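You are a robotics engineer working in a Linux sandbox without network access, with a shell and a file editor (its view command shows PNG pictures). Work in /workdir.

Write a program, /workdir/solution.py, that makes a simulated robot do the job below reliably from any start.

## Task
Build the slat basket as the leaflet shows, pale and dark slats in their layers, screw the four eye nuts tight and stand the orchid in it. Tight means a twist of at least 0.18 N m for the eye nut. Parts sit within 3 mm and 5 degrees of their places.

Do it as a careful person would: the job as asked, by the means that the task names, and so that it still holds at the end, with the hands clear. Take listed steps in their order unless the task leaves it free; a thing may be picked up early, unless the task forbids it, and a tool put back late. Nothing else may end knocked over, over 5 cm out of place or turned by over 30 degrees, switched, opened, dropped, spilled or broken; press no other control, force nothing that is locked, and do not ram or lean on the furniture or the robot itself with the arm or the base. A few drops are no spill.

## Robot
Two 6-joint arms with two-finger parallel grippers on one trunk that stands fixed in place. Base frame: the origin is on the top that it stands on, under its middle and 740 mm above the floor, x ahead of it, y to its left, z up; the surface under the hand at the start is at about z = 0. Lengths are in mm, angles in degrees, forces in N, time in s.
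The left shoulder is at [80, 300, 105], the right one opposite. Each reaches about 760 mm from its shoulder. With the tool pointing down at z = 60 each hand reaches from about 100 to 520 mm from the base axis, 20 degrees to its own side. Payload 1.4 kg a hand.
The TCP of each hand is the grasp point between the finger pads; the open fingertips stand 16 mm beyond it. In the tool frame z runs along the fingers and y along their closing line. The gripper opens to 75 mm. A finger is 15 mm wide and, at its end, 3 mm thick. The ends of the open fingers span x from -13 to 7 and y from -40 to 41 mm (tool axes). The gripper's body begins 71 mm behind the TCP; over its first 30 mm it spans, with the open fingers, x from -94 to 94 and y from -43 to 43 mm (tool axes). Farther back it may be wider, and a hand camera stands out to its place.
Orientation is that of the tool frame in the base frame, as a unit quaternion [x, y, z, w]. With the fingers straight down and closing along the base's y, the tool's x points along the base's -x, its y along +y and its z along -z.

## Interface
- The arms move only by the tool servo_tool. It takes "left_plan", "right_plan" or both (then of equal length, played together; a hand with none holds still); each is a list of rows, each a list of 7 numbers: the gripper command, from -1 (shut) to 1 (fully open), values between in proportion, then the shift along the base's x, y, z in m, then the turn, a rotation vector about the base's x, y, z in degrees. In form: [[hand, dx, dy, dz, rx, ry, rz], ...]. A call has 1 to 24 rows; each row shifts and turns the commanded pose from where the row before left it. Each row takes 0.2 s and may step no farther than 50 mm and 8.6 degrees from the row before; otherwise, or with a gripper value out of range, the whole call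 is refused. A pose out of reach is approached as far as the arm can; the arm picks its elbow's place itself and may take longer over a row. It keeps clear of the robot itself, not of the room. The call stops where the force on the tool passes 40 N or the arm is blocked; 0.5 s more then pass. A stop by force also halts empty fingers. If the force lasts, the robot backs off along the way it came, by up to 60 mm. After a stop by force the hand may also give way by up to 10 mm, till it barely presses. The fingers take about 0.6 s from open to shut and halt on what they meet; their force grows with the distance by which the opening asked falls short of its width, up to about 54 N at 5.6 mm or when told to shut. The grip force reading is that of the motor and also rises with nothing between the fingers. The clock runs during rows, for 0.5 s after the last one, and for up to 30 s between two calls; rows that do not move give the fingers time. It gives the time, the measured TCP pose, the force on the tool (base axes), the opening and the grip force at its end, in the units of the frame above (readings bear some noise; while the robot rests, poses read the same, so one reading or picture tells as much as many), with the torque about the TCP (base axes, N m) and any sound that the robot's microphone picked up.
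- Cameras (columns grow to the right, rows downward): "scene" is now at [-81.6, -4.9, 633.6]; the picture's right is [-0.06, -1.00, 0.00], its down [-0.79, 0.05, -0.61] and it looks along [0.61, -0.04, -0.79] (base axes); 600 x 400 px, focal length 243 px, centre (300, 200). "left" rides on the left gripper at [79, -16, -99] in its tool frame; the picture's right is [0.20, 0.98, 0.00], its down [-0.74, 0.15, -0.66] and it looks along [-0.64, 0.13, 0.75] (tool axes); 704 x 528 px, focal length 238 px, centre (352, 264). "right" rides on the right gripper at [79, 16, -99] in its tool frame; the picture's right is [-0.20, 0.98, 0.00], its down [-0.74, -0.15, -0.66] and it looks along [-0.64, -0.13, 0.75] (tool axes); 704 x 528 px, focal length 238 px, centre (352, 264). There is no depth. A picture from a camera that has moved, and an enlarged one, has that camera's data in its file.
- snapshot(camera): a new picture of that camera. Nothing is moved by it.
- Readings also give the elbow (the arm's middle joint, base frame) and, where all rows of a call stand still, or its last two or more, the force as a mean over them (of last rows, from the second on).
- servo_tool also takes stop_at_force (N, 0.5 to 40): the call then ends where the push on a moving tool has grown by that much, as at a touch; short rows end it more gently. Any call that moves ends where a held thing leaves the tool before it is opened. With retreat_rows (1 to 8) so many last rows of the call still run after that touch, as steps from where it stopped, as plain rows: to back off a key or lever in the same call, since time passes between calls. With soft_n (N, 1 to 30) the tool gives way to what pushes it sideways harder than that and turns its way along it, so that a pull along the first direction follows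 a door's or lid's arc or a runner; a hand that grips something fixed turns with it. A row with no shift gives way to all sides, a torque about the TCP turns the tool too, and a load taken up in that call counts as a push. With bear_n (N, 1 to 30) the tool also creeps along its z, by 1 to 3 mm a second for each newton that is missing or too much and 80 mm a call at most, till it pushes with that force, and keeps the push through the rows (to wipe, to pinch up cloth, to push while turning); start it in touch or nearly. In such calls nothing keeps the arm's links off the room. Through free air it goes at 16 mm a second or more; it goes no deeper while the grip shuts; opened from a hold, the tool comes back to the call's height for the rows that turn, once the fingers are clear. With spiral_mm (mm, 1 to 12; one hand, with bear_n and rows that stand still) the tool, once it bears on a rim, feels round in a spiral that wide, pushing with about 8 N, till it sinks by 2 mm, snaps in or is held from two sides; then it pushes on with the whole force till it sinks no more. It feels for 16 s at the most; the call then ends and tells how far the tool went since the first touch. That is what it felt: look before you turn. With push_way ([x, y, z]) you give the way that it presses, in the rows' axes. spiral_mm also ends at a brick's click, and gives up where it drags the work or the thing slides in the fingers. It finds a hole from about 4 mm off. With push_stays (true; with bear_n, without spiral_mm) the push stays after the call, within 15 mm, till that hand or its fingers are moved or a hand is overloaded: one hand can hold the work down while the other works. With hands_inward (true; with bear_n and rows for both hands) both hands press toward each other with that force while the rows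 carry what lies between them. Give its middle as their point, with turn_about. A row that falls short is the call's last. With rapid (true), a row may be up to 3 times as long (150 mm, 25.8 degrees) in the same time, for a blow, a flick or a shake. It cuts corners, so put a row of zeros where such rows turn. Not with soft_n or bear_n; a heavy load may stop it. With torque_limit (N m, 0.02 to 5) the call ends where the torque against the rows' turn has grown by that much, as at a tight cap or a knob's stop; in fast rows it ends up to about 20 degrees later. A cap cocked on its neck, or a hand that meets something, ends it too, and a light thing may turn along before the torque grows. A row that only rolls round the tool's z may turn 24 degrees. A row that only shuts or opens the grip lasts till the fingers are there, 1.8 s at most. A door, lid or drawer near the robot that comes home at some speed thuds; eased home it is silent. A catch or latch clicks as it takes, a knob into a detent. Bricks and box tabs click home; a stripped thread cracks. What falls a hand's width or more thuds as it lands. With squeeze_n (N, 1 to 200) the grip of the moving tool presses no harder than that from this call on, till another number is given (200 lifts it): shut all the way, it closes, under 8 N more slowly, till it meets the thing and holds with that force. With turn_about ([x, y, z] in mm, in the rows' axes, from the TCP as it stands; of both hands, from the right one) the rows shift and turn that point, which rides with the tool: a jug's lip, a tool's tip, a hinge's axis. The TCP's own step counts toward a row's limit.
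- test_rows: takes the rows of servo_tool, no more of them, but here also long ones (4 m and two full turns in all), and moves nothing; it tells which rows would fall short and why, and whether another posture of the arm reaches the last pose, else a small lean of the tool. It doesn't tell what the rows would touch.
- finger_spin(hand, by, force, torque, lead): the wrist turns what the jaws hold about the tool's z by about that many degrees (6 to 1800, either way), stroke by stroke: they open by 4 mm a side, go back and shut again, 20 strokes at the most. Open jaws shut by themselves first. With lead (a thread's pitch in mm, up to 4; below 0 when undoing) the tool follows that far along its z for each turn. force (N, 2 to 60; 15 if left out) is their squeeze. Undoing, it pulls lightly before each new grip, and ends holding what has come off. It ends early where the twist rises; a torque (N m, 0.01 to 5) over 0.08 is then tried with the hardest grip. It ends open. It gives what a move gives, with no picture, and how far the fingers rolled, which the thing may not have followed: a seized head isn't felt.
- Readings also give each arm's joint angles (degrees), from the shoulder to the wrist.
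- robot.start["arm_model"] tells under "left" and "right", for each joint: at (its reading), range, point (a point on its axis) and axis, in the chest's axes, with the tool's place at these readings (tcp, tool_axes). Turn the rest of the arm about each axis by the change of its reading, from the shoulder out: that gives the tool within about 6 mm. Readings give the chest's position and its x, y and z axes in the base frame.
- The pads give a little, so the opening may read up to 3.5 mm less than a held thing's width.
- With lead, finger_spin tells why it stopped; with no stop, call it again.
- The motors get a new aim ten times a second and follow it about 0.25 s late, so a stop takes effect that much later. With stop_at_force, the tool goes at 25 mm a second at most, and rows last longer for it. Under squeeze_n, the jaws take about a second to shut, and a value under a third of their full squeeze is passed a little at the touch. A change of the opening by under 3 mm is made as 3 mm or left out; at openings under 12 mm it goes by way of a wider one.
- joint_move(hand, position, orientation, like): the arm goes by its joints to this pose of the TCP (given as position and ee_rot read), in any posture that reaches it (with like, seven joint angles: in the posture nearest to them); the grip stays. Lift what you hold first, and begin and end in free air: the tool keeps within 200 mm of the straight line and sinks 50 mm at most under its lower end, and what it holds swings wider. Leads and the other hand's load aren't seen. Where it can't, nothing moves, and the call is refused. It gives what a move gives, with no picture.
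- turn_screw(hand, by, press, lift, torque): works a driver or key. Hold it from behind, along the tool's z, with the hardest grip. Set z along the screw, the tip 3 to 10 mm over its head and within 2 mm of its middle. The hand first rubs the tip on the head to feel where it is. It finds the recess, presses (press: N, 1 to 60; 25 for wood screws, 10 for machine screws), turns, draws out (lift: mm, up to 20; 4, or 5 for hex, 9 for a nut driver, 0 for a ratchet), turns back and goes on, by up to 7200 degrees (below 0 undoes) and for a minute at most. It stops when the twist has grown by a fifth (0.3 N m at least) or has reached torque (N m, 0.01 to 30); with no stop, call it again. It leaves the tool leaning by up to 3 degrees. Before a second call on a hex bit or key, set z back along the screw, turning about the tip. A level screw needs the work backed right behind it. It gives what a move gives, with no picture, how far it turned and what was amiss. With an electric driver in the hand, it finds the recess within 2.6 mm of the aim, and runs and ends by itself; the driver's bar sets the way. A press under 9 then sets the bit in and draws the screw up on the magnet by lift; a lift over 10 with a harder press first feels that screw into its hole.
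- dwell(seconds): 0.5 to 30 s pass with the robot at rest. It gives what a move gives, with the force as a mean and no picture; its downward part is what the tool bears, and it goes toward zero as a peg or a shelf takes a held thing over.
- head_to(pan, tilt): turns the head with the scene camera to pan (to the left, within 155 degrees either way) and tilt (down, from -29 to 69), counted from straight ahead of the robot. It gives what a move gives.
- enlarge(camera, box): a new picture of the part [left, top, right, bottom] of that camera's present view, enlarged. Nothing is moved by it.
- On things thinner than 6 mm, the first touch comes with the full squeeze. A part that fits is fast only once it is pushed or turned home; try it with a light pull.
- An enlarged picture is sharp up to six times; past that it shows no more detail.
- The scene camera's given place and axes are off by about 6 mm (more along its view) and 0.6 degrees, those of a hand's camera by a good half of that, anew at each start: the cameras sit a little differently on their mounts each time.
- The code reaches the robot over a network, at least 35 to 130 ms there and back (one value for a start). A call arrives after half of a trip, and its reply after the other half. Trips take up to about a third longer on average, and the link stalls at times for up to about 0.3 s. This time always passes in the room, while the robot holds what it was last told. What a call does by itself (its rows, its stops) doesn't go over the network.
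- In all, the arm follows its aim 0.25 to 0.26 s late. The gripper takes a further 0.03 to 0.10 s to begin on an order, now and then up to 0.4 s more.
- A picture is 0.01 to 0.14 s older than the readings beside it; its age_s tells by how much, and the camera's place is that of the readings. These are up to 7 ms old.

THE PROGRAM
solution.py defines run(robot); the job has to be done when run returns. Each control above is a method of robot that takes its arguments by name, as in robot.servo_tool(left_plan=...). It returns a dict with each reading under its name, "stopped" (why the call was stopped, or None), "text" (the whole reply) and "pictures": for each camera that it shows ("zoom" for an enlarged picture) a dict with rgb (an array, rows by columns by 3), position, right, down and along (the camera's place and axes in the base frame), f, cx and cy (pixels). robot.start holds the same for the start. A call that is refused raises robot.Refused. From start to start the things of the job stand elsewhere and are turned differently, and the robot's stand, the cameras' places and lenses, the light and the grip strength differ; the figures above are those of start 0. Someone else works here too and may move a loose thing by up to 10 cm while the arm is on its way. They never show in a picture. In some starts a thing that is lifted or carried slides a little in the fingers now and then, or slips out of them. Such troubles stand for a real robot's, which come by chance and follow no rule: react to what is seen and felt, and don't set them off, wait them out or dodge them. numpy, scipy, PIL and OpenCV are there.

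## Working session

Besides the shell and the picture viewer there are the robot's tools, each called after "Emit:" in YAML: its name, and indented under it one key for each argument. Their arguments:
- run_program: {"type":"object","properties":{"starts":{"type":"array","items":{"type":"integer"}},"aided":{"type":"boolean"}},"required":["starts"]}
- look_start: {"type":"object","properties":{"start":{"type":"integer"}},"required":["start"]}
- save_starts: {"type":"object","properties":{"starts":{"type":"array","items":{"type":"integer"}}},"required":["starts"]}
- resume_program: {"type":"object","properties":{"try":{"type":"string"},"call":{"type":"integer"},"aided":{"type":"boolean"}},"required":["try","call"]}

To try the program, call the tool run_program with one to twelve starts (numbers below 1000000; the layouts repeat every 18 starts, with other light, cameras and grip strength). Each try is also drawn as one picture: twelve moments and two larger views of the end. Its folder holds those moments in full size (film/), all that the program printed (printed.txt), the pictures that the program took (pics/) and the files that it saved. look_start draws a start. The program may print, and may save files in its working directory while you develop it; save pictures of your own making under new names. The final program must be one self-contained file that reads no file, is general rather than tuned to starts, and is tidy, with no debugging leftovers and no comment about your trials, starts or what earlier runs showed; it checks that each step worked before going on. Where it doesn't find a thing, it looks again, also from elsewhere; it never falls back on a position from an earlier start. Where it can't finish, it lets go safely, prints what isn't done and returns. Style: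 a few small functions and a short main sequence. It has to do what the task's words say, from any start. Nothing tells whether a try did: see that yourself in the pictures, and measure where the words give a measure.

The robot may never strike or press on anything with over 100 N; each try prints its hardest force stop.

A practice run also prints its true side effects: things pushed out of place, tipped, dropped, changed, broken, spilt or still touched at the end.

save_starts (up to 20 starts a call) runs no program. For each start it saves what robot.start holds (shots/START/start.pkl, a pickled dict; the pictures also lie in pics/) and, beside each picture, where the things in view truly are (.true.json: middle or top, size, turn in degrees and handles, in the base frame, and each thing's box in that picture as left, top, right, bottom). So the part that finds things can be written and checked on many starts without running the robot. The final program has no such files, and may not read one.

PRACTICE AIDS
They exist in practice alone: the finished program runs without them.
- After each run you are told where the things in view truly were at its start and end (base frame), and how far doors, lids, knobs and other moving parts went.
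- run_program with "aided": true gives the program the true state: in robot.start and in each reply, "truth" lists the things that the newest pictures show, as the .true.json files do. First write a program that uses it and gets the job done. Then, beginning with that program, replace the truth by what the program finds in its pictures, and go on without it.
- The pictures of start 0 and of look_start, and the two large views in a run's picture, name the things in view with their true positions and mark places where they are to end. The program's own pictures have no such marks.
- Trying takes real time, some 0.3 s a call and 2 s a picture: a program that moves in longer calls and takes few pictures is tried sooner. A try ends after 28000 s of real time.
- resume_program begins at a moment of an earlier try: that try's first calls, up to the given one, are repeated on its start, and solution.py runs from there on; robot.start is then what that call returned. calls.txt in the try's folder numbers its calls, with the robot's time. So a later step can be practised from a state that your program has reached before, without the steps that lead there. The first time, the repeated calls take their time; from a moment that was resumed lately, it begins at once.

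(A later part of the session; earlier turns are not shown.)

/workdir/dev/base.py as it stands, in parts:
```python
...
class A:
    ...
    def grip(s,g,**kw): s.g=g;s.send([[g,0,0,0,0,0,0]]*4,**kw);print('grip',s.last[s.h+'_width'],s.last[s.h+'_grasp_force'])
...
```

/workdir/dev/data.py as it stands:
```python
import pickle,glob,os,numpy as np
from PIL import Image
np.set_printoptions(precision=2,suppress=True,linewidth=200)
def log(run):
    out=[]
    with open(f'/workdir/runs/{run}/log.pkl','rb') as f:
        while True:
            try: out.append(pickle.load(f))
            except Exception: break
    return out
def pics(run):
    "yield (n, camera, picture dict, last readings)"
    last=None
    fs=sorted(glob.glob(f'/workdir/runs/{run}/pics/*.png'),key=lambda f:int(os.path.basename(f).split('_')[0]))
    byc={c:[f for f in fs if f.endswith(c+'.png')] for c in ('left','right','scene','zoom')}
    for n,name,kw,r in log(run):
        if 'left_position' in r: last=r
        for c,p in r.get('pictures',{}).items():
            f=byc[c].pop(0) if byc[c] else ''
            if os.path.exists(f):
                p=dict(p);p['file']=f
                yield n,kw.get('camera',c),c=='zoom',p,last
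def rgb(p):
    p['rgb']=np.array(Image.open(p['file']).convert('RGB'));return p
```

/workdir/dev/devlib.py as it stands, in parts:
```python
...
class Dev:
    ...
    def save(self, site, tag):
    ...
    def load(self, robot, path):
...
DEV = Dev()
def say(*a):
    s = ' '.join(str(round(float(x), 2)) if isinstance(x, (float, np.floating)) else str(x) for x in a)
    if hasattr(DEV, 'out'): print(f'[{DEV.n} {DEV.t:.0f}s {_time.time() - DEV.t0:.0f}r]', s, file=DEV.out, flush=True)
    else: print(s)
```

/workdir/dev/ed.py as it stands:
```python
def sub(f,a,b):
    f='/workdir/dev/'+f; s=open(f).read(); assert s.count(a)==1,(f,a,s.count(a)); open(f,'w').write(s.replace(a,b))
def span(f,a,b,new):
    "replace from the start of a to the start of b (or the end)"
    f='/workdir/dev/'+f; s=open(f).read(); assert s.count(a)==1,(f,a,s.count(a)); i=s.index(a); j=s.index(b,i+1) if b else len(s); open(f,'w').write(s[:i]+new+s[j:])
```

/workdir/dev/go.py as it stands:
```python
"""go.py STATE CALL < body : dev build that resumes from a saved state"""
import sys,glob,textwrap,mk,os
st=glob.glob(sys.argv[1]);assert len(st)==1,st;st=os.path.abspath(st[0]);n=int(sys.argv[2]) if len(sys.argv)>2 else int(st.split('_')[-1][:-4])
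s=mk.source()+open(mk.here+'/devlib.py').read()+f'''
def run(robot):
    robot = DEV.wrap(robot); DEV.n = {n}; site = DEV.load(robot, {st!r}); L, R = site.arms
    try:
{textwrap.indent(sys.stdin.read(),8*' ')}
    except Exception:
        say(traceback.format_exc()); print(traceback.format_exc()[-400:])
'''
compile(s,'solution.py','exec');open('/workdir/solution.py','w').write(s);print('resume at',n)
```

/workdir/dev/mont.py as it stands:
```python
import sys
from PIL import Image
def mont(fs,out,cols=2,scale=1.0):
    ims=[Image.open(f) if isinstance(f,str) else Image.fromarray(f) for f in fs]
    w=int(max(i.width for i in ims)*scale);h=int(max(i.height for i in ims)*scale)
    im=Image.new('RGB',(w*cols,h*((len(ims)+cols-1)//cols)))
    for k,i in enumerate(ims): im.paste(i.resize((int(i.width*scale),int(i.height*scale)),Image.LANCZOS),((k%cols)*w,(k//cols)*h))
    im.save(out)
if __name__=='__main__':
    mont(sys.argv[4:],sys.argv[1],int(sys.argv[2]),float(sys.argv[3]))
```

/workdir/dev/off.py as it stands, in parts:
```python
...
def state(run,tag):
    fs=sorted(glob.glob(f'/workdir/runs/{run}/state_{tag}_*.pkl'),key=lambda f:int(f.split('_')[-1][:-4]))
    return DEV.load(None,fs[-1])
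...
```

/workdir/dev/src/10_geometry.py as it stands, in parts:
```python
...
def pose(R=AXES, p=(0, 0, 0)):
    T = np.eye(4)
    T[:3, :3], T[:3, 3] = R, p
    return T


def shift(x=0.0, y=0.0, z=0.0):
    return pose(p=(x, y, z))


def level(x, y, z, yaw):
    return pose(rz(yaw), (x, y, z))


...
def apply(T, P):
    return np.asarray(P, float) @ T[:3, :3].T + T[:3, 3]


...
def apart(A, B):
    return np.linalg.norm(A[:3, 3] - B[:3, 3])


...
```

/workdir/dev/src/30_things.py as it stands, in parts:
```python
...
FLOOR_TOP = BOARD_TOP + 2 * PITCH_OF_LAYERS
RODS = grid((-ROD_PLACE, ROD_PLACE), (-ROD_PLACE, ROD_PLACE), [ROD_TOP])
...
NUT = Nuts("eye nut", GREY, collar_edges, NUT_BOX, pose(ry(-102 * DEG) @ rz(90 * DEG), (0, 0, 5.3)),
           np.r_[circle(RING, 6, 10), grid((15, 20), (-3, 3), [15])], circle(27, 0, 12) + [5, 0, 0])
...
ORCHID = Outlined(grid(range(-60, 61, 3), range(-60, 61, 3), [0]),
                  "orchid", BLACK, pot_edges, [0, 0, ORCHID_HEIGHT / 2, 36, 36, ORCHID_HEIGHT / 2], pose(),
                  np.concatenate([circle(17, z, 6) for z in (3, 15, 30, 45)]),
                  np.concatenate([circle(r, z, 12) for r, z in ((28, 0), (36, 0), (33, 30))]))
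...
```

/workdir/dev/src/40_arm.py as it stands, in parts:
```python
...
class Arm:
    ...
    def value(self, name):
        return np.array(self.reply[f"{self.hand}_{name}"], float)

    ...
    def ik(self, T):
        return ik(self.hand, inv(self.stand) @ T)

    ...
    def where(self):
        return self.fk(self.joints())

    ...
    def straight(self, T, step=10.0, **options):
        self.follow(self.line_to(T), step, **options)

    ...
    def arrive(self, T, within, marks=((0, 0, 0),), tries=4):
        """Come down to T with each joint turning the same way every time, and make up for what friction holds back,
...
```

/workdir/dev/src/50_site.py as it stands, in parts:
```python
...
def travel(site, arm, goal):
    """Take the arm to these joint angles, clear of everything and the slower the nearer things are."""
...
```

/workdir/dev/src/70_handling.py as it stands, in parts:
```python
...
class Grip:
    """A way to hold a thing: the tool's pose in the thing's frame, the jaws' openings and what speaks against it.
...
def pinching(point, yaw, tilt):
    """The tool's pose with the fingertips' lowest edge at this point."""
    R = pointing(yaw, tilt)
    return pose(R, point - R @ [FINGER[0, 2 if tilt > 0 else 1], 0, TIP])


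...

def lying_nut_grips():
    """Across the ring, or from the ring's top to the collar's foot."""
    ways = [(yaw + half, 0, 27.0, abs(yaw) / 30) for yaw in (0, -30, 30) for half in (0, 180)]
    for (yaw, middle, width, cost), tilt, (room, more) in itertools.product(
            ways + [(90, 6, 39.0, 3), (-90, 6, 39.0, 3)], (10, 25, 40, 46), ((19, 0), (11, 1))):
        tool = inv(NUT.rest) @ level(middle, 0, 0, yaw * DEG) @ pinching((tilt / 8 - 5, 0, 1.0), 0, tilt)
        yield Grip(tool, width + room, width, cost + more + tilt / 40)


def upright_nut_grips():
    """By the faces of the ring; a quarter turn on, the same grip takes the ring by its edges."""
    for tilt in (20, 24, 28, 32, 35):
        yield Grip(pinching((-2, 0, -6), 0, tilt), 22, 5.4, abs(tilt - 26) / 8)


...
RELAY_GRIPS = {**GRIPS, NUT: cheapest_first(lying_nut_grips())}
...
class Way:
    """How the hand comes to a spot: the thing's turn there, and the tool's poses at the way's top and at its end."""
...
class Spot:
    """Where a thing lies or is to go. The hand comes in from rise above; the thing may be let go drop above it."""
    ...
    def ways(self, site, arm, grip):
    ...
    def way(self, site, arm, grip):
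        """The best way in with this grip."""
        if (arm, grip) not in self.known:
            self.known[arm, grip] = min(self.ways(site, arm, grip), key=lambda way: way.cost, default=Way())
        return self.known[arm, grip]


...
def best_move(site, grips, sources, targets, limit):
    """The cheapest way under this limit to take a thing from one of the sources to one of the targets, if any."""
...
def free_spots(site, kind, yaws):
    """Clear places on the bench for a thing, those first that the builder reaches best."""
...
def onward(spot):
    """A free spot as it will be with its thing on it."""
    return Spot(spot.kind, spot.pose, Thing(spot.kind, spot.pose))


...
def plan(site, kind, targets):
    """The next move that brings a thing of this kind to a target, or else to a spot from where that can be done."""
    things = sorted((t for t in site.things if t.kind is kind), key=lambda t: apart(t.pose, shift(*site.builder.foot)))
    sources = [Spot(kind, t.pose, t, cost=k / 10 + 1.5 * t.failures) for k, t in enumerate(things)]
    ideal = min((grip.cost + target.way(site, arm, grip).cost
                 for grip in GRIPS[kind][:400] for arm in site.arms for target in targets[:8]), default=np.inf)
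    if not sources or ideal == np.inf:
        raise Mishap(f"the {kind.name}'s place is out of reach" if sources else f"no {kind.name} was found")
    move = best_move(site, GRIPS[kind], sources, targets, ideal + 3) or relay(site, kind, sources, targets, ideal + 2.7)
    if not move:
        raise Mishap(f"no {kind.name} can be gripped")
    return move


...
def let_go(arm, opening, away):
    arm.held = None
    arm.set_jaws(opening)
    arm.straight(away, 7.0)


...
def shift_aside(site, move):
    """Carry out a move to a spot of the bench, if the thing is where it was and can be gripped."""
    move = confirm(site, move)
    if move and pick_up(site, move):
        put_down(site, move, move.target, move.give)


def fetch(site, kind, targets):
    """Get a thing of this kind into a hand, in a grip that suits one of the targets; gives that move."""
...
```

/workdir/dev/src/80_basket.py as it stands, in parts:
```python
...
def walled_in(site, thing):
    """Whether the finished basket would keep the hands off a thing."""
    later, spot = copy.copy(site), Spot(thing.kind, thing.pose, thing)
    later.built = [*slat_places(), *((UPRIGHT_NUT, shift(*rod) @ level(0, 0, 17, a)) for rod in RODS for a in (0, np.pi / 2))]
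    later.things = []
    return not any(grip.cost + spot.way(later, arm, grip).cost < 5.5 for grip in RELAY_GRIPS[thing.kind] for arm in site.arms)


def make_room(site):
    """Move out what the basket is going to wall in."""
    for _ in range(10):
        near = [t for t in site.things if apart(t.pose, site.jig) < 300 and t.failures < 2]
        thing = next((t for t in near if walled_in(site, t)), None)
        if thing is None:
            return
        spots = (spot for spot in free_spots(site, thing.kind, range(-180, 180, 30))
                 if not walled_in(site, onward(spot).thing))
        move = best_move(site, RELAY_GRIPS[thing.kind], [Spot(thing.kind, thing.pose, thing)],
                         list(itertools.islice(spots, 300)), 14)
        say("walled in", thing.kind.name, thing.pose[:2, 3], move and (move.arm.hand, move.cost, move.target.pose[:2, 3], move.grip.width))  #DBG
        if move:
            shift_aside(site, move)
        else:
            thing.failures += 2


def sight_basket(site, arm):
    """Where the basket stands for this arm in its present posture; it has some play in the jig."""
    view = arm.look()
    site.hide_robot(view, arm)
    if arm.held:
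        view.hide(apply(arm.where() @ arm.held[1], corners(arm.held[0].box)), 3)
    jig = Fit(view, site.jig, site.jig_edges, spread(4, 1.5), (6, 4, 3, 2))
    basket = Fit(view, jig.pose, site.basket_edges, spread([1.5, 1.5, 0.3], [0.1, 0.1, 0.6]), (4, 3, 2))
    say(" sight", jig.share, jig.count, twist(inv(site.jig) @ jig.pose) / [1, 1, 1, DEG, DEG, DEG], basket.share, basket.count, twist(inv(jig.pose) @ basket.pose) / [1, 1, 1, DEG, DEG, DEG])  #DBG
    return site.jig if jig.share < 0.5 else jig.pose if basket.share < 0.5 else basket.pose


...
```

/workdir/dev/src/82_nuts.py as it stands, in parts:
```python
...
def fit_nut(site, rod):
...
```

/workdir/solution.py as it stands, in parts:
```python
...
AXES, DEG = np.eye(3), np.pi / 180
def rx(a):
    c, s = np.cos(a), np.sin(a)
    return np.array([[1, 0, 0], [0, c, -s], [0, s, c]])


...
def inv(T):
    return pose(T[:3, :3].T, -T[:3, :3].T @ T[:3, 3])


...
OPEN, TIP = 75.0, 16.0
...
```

View /tmp/m.png

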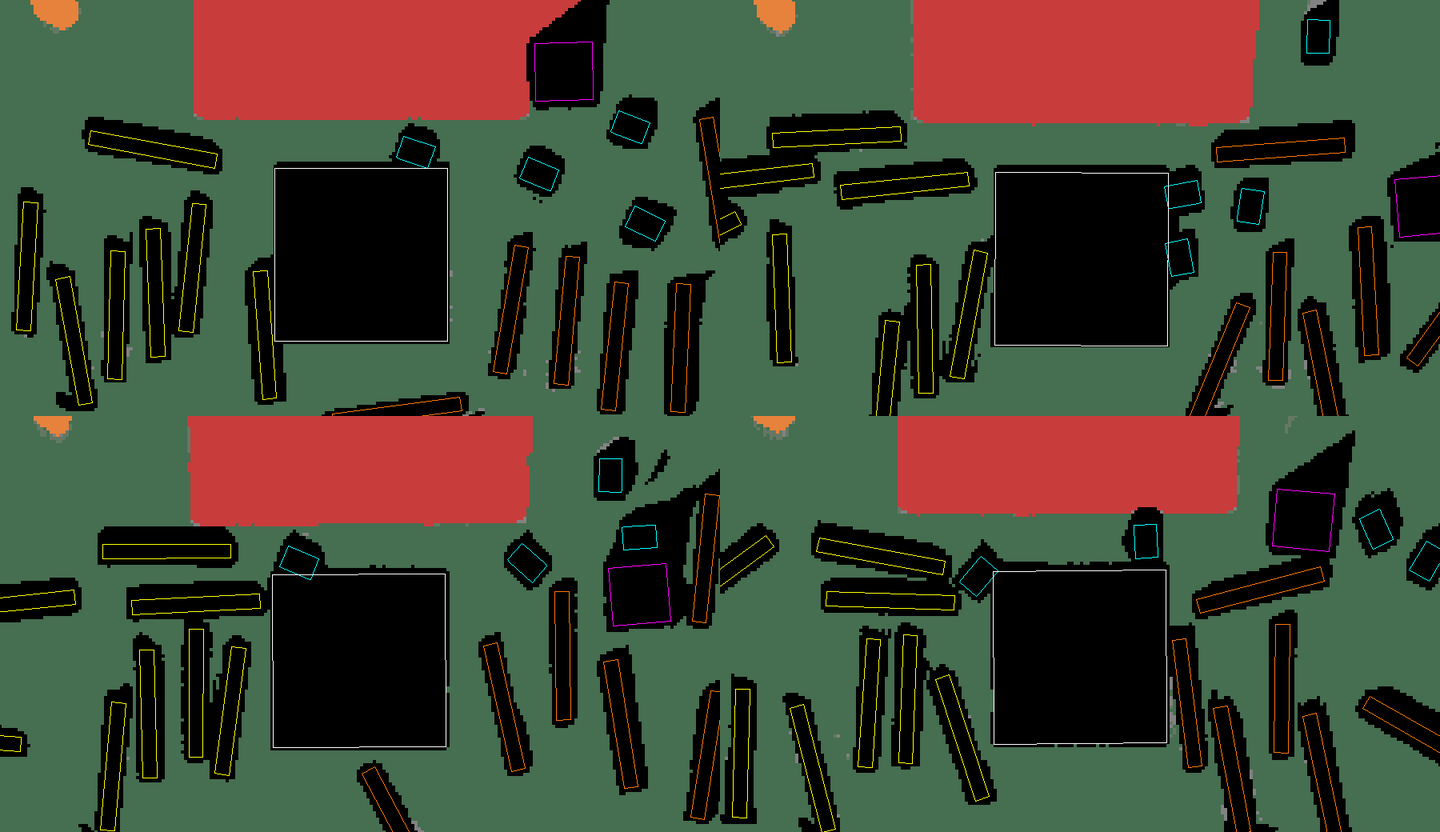

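```bash
cd /workdir/dev && cat > e.py <<'E'
from ed import *
f='src/70_handling.py'
span(f,'def lying_nut_grips','def upright_nut_grips','''def lying_nut_grips():
    """Across the ring, across the collar, or from the ring's top to the collar's foot."""
    ring = [((0, 0, 1), yaw, 0, 27.0, abs(yaw) / 30) for yaw in (0, -15, 15, -30, 30)]
    collar = [((20, 0, 3), yaw, lean, 18.0, 1 + abs(yaw) / 15 + abs(lean) / 15)
              for yaw in (0, -12, 12) for lean in (0, -10, 10, -20, 20)]
    length = [((6, 0, 1), 90 + yaw, 0, 39.5, 2.5 + abs(yaw) / 15) for yaw in (0, -15, 15)]
    for (point, yaw, lean, width, cost), half, tilt, (room, more) in itertools.product(
            ring + collar + length, (0, 180), (10, 18, 25, 32, 40, 46), ((19, 0), (10, 1))):
        frame = level(*point, (yaw + half) * DEG) @ shift(z=6) @ pose(rx(lean * DEG)) @ shift(z=abs(lean) / 10 - 6)
        yield Grip(inv(NUT.rest) @ frame @ pinching((tilt / 8 - 5, 0, 0), 0, tilt), width + room, width, cost + more + tilt / 40)


''')
sub(f,'''        """The best way in with this grip."""
        if (arm, grip) not in self.known:
            self.known[arm, grip] = min(self.ways(site, arm, grip), key=lambda way: way.cost, default=Way())
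''','''        """The best way in with this grip. Where grips have failed, chance has a say, so that others get tried."""
        if (arm, grip) not in self.known:
            self.known[arm, grip] = min(self.ways(site, arm, grip), key=lambda way: way.cost, default=Way())
            if self.thing and self.thing.failures:
                self.known[arm, grip].cost += site.dice.uniform(0, 3)
''')
sub(f,'cost=k / 10 + 1.5 * t.failures','cost=k / 10 + t.failures')
f='src/80_basket.py'
span(f,'def make_room','def sight_basket','''def make_room(site):
    """Move out what the basket is going to wall in, as far as it can be gripped by now."""
    for thing in [t for t in site.things if apart(t.pose, site.jig) < 280 and t.failures < 4]:
        thing = min(site.things, key=lambda t: apart(t.pose, thing.pose))
        if walled_in(site, thing):
            spots = (spot for spot in free_spots(site, thing.kind, range(-180, 180, 30))
                     if not walled_in(site, onward(spot).thing))
            move = best_move(site, RELAY_GRIPS[thing.kind], [Spot(thing.kind, thing.pose, thing)],
                             list(itertools.islice(spots, 300)), 7 + len(site.built))
            say("walled in", thing.kind.name, thing.pose[:2, 3], move and (move.arm.hand, move.cost, move.target.pose[:2, 3], move.grip.width))  #DBG
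            if move:
                shift_aside(site, move)


''')
E
python3 e.py; sed -i 's/move.grip.width),/move.grip.width,round(np.arccos(-move.take.end[2,2])\/DEG)),/' t.py
cat > t.py <<'E'
import sys; sys.path.insert(0,'/workdir/dev')
from off import *
for r in ('st/state_start0_0.pkl','013_start1','013_start3','013_start11','013_start14','st/state_start7_0.pkl'):
    site=DEV.load(None,r) if 'pkl' in r else state(r,'survey'); t=time.time()
    W=[x for x in site.things if apart(x.pose,site.jig)<280 and walled_in(site,x)]
    print(r,[(x.kind.name,x.pose[:2,3].round().tolist(),round(apart(x.pose,site.jig))) for x in W],time.time()-t)
    for thing in W:
        spots = (spot for spot in free_spots(site, thing.kind, range(-180, 180, 30)) if not walled_in(site, onward(spot).thing))
        spots=list(itertools.islice(spots, 300))
        move = best_move(site, RELAY_GRIPS[thing.kind], [Spot(thing.kind, thing.pose, thing)],spots, 14)
        print('   ',len(spots),move and (move.arm.hand, round(move.cost,1), round(move.take.cost,1), move.target.pose[:2, 3], move.grip.width,round(np.arccos(-move.take.end[2,2])/DEG)),time.time()-t)
E
python3 t.py
```

```text
st/state_start0_0.pkl [('eye nut', [499.0, -167.0], 144)] 0.9686307907104492
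    300 ('right', np.float64(5.5), np.float64(1.6), array([ 426.81, -262.34]), 39.5, 18) 5.3600146770477295
013_start1 [('eye nut', [361.0, -227.0], 123)] 1.3710637092590332
    300 ('right', np.float64(5.5), np.float64(0.6), array([199.18, -25.21]), 39.5, 10) 5.720828056335449
013_start3 [] 0.0880730152130127
013_start11 [('eye nut', [502.0, -31.0], 139)] 0.9566826820373535
    300 ('right', np.float64(5.7), np.float64(2.1), array([199.18, -25.65]), 18.0, 32) 5.617014646530151
013_start14 [] 0.5409202575683594
st/state_start7_0.pkl [] 0.1199491024017334
```

```bash
cd /workdir/dev && cat > src/85_orchid.py <<'E'


# ---------------------------------------------------------------- the orchid

def stand_orchid(site):
    def tool(height):
        return basket @ shift(z=FLOOR_TOP + height) @ way.turn @ inv(arm.held[1])

    move = fetch(site, ORCHID, [Spot(ORCHID, site.jig @ shift(z=FLOOR_TOP), rise=145, slant=0)])
    arm, way = move.arm, move.give
    travel(site, arm, arm.ik(way.top))
    basket, foot = sight_basket(site, arm), apply(arm.held[1], [[0, 0, 0]])
    arm.straight(tool(25), 8.0)
    basket = sight_basket(site, arm)
    arm.arrive(tool(6), 0.8, foot, 5)
    arm.straight(tool(-3), 1.5)
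    say(" orchid", apply(inv(basket) @ arm.where(), foot), arm.value("contact_force"))  #DBG
    site.built.append((ORCHID, shift(z=FLOOR_TOP)))
    let_go(arm, OPEN, tool(10) @ shift(z=-75))
E
python3 go.py st/stack0_462.pkl <<'E'
for rod in RODS[:3]:
    fit_nut(site, rod); DEV.save(site, 'nut')
E
```

```text
resume at 462
```

Emit:
resume_program:
  try: "017_start0"
  call: 462

```text
start 0: the program ran to its end; ended at 1139 s after 143 calls; force stops 0; side effects: none; picture: runs/028_start0/film.png
truly, at the start (base frame, mm): pale slat middle [278.0, 14.0, 7.0], turned 4.0 degrees; pale slat middle [362.0, 109.0, 7.0], turned -6.0 degrees; pale slat middle [331.0, 155.0, 7.0], turned 2.0 degrees; pale slat middle [302.0, 203.0, 7.0], turned 179.0 degrees; dark slat middle [182.0, -151.0, 7.0], turned -82.0 degrees; dark slat middle [311.0, -293.0, 7.0], turned -9.0 degrees; dark slat middle [298.0, -364.0, 7.0], turned -5.0 degrees; dark slat middle [266.0, -424.0, 7.0], turned -5.0 degrees; pale slat middle [270.0, 254.0, 7.0], turned 10.0 degrees; pale slat middle [363.0, 314.0, 7.0], turned -3.0 degrees; pale slat middle [426.0, 399.0, 7.0], turned 1.0 degrees; pale slat middle [511.0, 158.0, 7.0], turned -101.0 degrees; dark slat middle [262.0, -506.0, 7.0], turned 178.0 degrees; dark slat middle [472.0, -551.0, 7.0], turned 10.0 degrees; basket orchid middle [612.0, -359.0, 72.0], turned -1.0 degrees; eye nut middle [539.0, -442.0, 7.0], turned 162.0 degrees
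truly, at the end (base frame, mm): pale slat middle [440.0, -106.0, 44.0], turned -91.0 degrees; pale slat middle [378.0, -168.0, 30.0], turned -1.0 degrees; pale slat middle [380.0, -43.0, 30.0], turned 0.0 degrees; pale slat middle [317.0, -104.0, 44.0], turned 89.0 degrees; dark slat middle [378.0, -167.0, 58.0], turned 179.0 degrees; dark slat middle [440.0, -106.0, 72.0], turned 90.0 degrees; dark slat middle [317.0, -105.0, 72.0], turned 89.0 degrees; dark slat middle [378.0, -44.0, 58.0], turned 0.0 degrees; pale slat middle [378.0, -168.0, 86.0], turned 180.0 degrees; pale slat middle [380.0, -43.0, 86.0], turned -1.0 degrees; pale slat middle [441.0, -107.0, 100.0], turned -91.0 degrees; pale slat middle [317.0, -104.0, 100.0], turned -91.0 degrees; dark slat middle [378.0, -167.0, 114.0], turned 179.0 degrees; dark slat middle [380.0, -43.0, 114.0], turned 0.0 degrees; basket orchid middle [612.0, -359.0, 72.0], turned -1.0 degrees; eye nut middle [539.0, -442.0, 7.0], turned 162.0 degrees
^^^^^^^^^^^^^^^^^^^^^^^^^^^^^^^^^^^^^^^^^^^^^^^^^^^^^^^^
  File "solution.py", line 1815, in call
    r = fn(**kw); self.put(name, kw, r); return r
           ~~~~~~~~~~~~^^
Refused: row 1 steps farther than a row can; nothing moved
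```

```bash
cd /workdir/dev && cut -c1-260 ../runs/028_start0/say.txt
```

```text
[462 826s 1r] move eye nut right 2.4 [ 411.15 -453.5 ] [ 368.65 -311.84   25.  ] [0.   1.69] 40.05 27.0 True
[466 837s 5r]   seen [('eye ', [534.0, -438.0], 0.72), ('eye ', [411.0, -456.0], 0.72), ('eye ^', [517.0, -432.0], 0.37), ('eye ^', [419.0, -443.0], 0.41)]
[466 837s 5r]  confirm 0.72 [-0.03 -2.5   0.33] 5.3 0.31
[468 841s 9r]   arrive 2.81 [1.88 1.5  4.17]
[469 843s 9r]   arrive 1.37 [-0.75 -1.15  0.13]
[470 845s 10r]   settle [-1.08 -2.19  2.32] [0.6 0.5 0.3]
[471 847s 10r]   settle [-0.92 -1.16 -1.01] [-2.3  0.4  0.7]
[472 848s 11r]  pick right [-0.92 -1.16 -1.01] 27.0
[475 857s 15r]   arrive 2.58 [-0.71  1.45 -5.76]
[476 859s 16r]   arrive 0.86 [ 0.55 -0.65  0.35]
[477 862s 17r]   settle [ 0.8  -2.19 -0.08] [ 0.  -0.3  0.6]
[478 863s 18r]   settle [-0.28  0.08 -2.12] [ 1.  -1.  -0.6]
[481 868s 19r] move eye nut right 0.26 [ 368.65 -311.84] [ 307.64 -165.37  153.8 ] [-2.57 11.26] 24.0 5.4 True
[485 878s 23r]   seen [('eye ', [533.0, -436.0], 0.54), ('eye ', [468.0, -331.0], 0.67), ('eye ^', [366.0, -311.0], 0.69)]
[485 878s 23r]  confirm 1.0 [-2.89  0.93  0.  ] 25.0 0.01
[487 882s 24r]   arrive 1.98 [0.22 1.32 4.17]
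[488 884s 24r]   arrive 0.74 [-0.72  0.17 -0.09]
[489 886s 24r]   settle [0.95 1.17 1.03] [1.  1.  0.8]
[490 888s 25r]   settle [-0.34  0.68 -0.65] [0.6 0.6 0.8]
[491 889s 25r]  pick right [-0.34  0.68 -0.65] 5.4
[493 892s 28r]  held 0.98 40 [ 1.71 -0.05  0.08  0.29  0.31 -0.  ]
[496 900s 33r]  sight 0.73 358 [-0.6   0.35  0.23  0.02  0.14  0.14] 0.69 320 [-0.15 -0.15  0.04 -0.01  0.01 -0.09]
[497 902s 34r]   arrive 1.87 [-1.44 -0.63 -2.86]
[498 904s 35r]   arrive 0.77 [-0.04 -0.67 -1.08]
[499 906s 36r]   arrive 0.75 [-0.27 -0.62 -0.95]
[500 908s 37r]   arrive 0.49 [-0.41  0.02 -0.76]
[501 910s 39r]   touch [-5.28  1.55  0.  ] [[-0.51 -0.61 -1.49]] [ 0.6 -1.5  6.9]
[503 913s 41r]  sight 0.73 358 [-0.3  -0.59 -0.17  0.09  0.15  0.06] 0.68 314 [-0.32 -0.09  0.04 -0.    0.01 -0.06]
[504 915s 42r]   arrive 0.46 [-0.17  0.16  1.12]
[505 918s 44r]   touch [0. 0. 0.] [[-0.51  0.18 -1.13]] [0.4 0.3 5.8]
[507 920s 46r]  sight 0.71 349 [ 0.74 -0.8   0.28  0.16  0.13  0.  ] 0.67 305 [-0.26 -0.1   0.02 -0.    0.01 -0.13]
[508 922s 46r]   arrive 1.15 [-0.75 -0.32  2.32]
[509 924s 47r]   arrive 0.63 [-0.48  0.28 -0.81]
[510 926s 48r]   arrive 0.99 [0.91 0.05 1.13]
[511 928s 49r]   arrive 0.95 [-0.55 -0.7  -0.95]
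[512 930s 50r]   arrive 0.34 [-0.21 -0.26  0.14]
[513 933s 51r]   touch [0.51 1.73 0.  ] [[-0.2  -0.84 -4.59]] [1.4 1.2 6. ]
[514 937s 55r]   stroke 0 0.0 89.22 [-1.82  0.6  -0.59] [-1.9 -0.7  0.7] [-0.01 -0.03  0.07] 5.4 None
[518 947s 59r]   stroke 1 -0.78 89.79 [ 0.    0.77 -0.01] [-1.5 -1.2 -0.2] [ 0.09 -0.11  0.03] 27.0 None
[522 956s 63r]   stroke 2 -0.21 89.73 [ 0.69  0.4  -0.08] [-1.3 -1.4  0.2] [-0.08 -0.1   0.04] 5.4 None
[526 965s 67r]   stroke 3 -0.27 89.58 [-0.1   0.19  0.09] [-1.  -1.4 -0.4] [ 0.13 -0.16  0.  ] 27.0 None
[530 974s 72r]   stroke 4 -0.42 89.7 [ 0.6  -0.39  0.14] [-1.1 -0.6  0. ] [ 0.08 -0.16  0.09] 5.4 None
[534 984s 76r]   stroke 5 -0.3 89.66 [ 1.3  -0.5   0.52] [ 0.6 -1.5  0.4] [0.09 0.04 0.06] 27.0 None
[538 993s 81r]   stroke 6 -0.34 89.59 [ 0.3   0.19 -0.25] [-0.1 -1.2 -2.5] [ 0.06 -0.11  0.07] 5.4 None
[542 1002s 85r]   stroke 7 -0.41 89.32 [ 0.7  -0.69 -0.28] [ 0.4 -0.9 -0.5] [-0.16  0.13  0.03] 27.0 None
[546 1011s 89r]   stroke 8 -0.68 89.67 [-0.4  -0.   -0.33] [-1.4 -1.2  0.1] [ 0.05 -0.11  0.04] 5.4 None
[550 1020s 94r]   stroke 9 -0.33 89.79 [ 0.01 -0.01 -0.2 ] [-0.3 -1.1 -0.1] [ 0.08 -0.03  0.06] 27.0 None
[554 1029s 99r]   stroke 10 -0.21 89.6 [ 0.62 -0.02 -0.28] [ 0.1 -1.1  0.7] [0.2  0.13 0.04] 5.4 None
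[558 1038s 104r]   stroke 11 -0.4 89.66 [ 0.79 -0.48 -0.2 ] [ 0.1 -0.4 -0.3] [0.   0.09 0.02] 27.0 None
[562 1048s 109r]   stroke 12 -0.34 89.67 [ 0.61 -0.02 -0.2 ] [ 0.1 -1.5 -0.6] [0.13 0.05 0.  ] 5.4 None
[566 1057s 113r]   stroke 13 -0.33 89.77 [-0.68  1.07 -0.67] [-1.9 -1.5 -1.9] [ 0.22 -0.12  0.06] 27.0 None
[570 1066s 118r]   stroke 14 -0.23 89.54 [-0.4  -0.1  -0.15] [-1.2 -2.7 -1.1] [ 0.06 -0.17  0.01] 5.4 None
[574 1075s 123r]   stroke 15 -0.46 89.66 [ 0.11 -0.81 -0.35] [-1.7 -2.2 -0.1] [-0.06  0.05  0.  ] 27.0 None
[578 1084s 128r]   stroke 16 -0.34 89.67 [-0.38 -0.12 -0.37] [-0.1 -1.3 -0.5] [0.17 0.23 0.07] 5.4 None
[582 1094s 133r]   stroke 17 -0.33 89.54 [ 0.   -0.09 -0.19] [-1.6 -0.9 -0.3] [ 0.14 -0.16  0.02] 27.0 None
[586 1103s 139r]   stroke 18 -0.46 89.43 [ 0.51  0.2  -0.47] [-1.  -2.3 -1. ] [-0.04 -0.23  0.04] 5.4 None
[590 1112s 144r]   stroke 19 -0.57 89.43 [-0.58  0.28 -0.92] [ 0.1  0.1 -2.5] [-0.04  0.17  0.03] 27.0 None
[594 1121s 150r]   stroke 20 -0.57 89.67 [ 0.12 -0.02 -0.37] [-0.5 -1.1 -0.1] [ 0.04 -0.04  0.04] 5.4 None
[598 1132s 159r] stop right stopped in row 13 (right hand): the torque grew by the amount asked; the commanded pose is now the measured one
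[598 1132s 159r]   stroke 21 -0.33 79.04 [ 0.1   1.23 -0.19] [1.4 1.  0.4] [ 0.12  0.07 -0.13] 27.0 stopped in row 13 (right hand): the torque grew by the amount asked; the commanded pose is now the measured one
[599 1134s 160r]    step 84.04 81.88 0.27 [1.9 0.4 1.6] 27.0 None
[600 1134s 161r]    step 89.04 86.19 0.18 [-0.4 -0.7  0.2] 27.0 None
[601 1136s 163r]    step 94.04 91.29 0.22 [ 0.5 -0.3  0.3] 27.0 None
[602 1137s 164r]    step 99.04 96.15 0.23 [ 0.2 -1.2  0.9] 27.0 None
[603 1138s 165r]    step 104.04 101.23 0.22 [-1.8 -3.1  0.9] 27.0 None
[605 1139s 167r] Traceback (most recent call last):
  File "solution.py", line 1827, in run
    fit_nut(site, rod); DEV.save(site, 'nut')
    ~~~~~~~^^^^^^^^^^^
  File "solution.py", line 1740, in fit_nut
    wrench.regrip()
    ~~~~~~~~~~~~~^^
  File "solution.py", line 1719, in regrip
    self.swing(self.angle - STROKE)
    ~~~~~~~~~~^^^^^^^^^^^^^^^^^^^^^
  File "solution.py", line 1692, in swing
    return self.arm.play(joints + joints[-1:], **options)
           ~~~~~~~~~~~~~^^^^^^^^^^^^^^^^^^^^^^^^^^^^^^^^^
  File "solution.py", line 763, in play
    self.reply = self.robot.servo_tool(**{self.hand + "_plan": rows[first:first + 24]}, **options)
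                 ~~~~~~~~~~~~~~~~~~~~~^^^^^^^^^^^^^^^^^^^^^^^^^^^^^^^^^^^^^^^^^^^^^^^^^^^^^^^^^^^^
  File "solution.py", line 1815, in call
    r = fn(**kw); self.put(name, kw, r); return r
           ~~~~~~~~~~~~^^
Refused: row 1 steps farther than a row can; nothing moved
```

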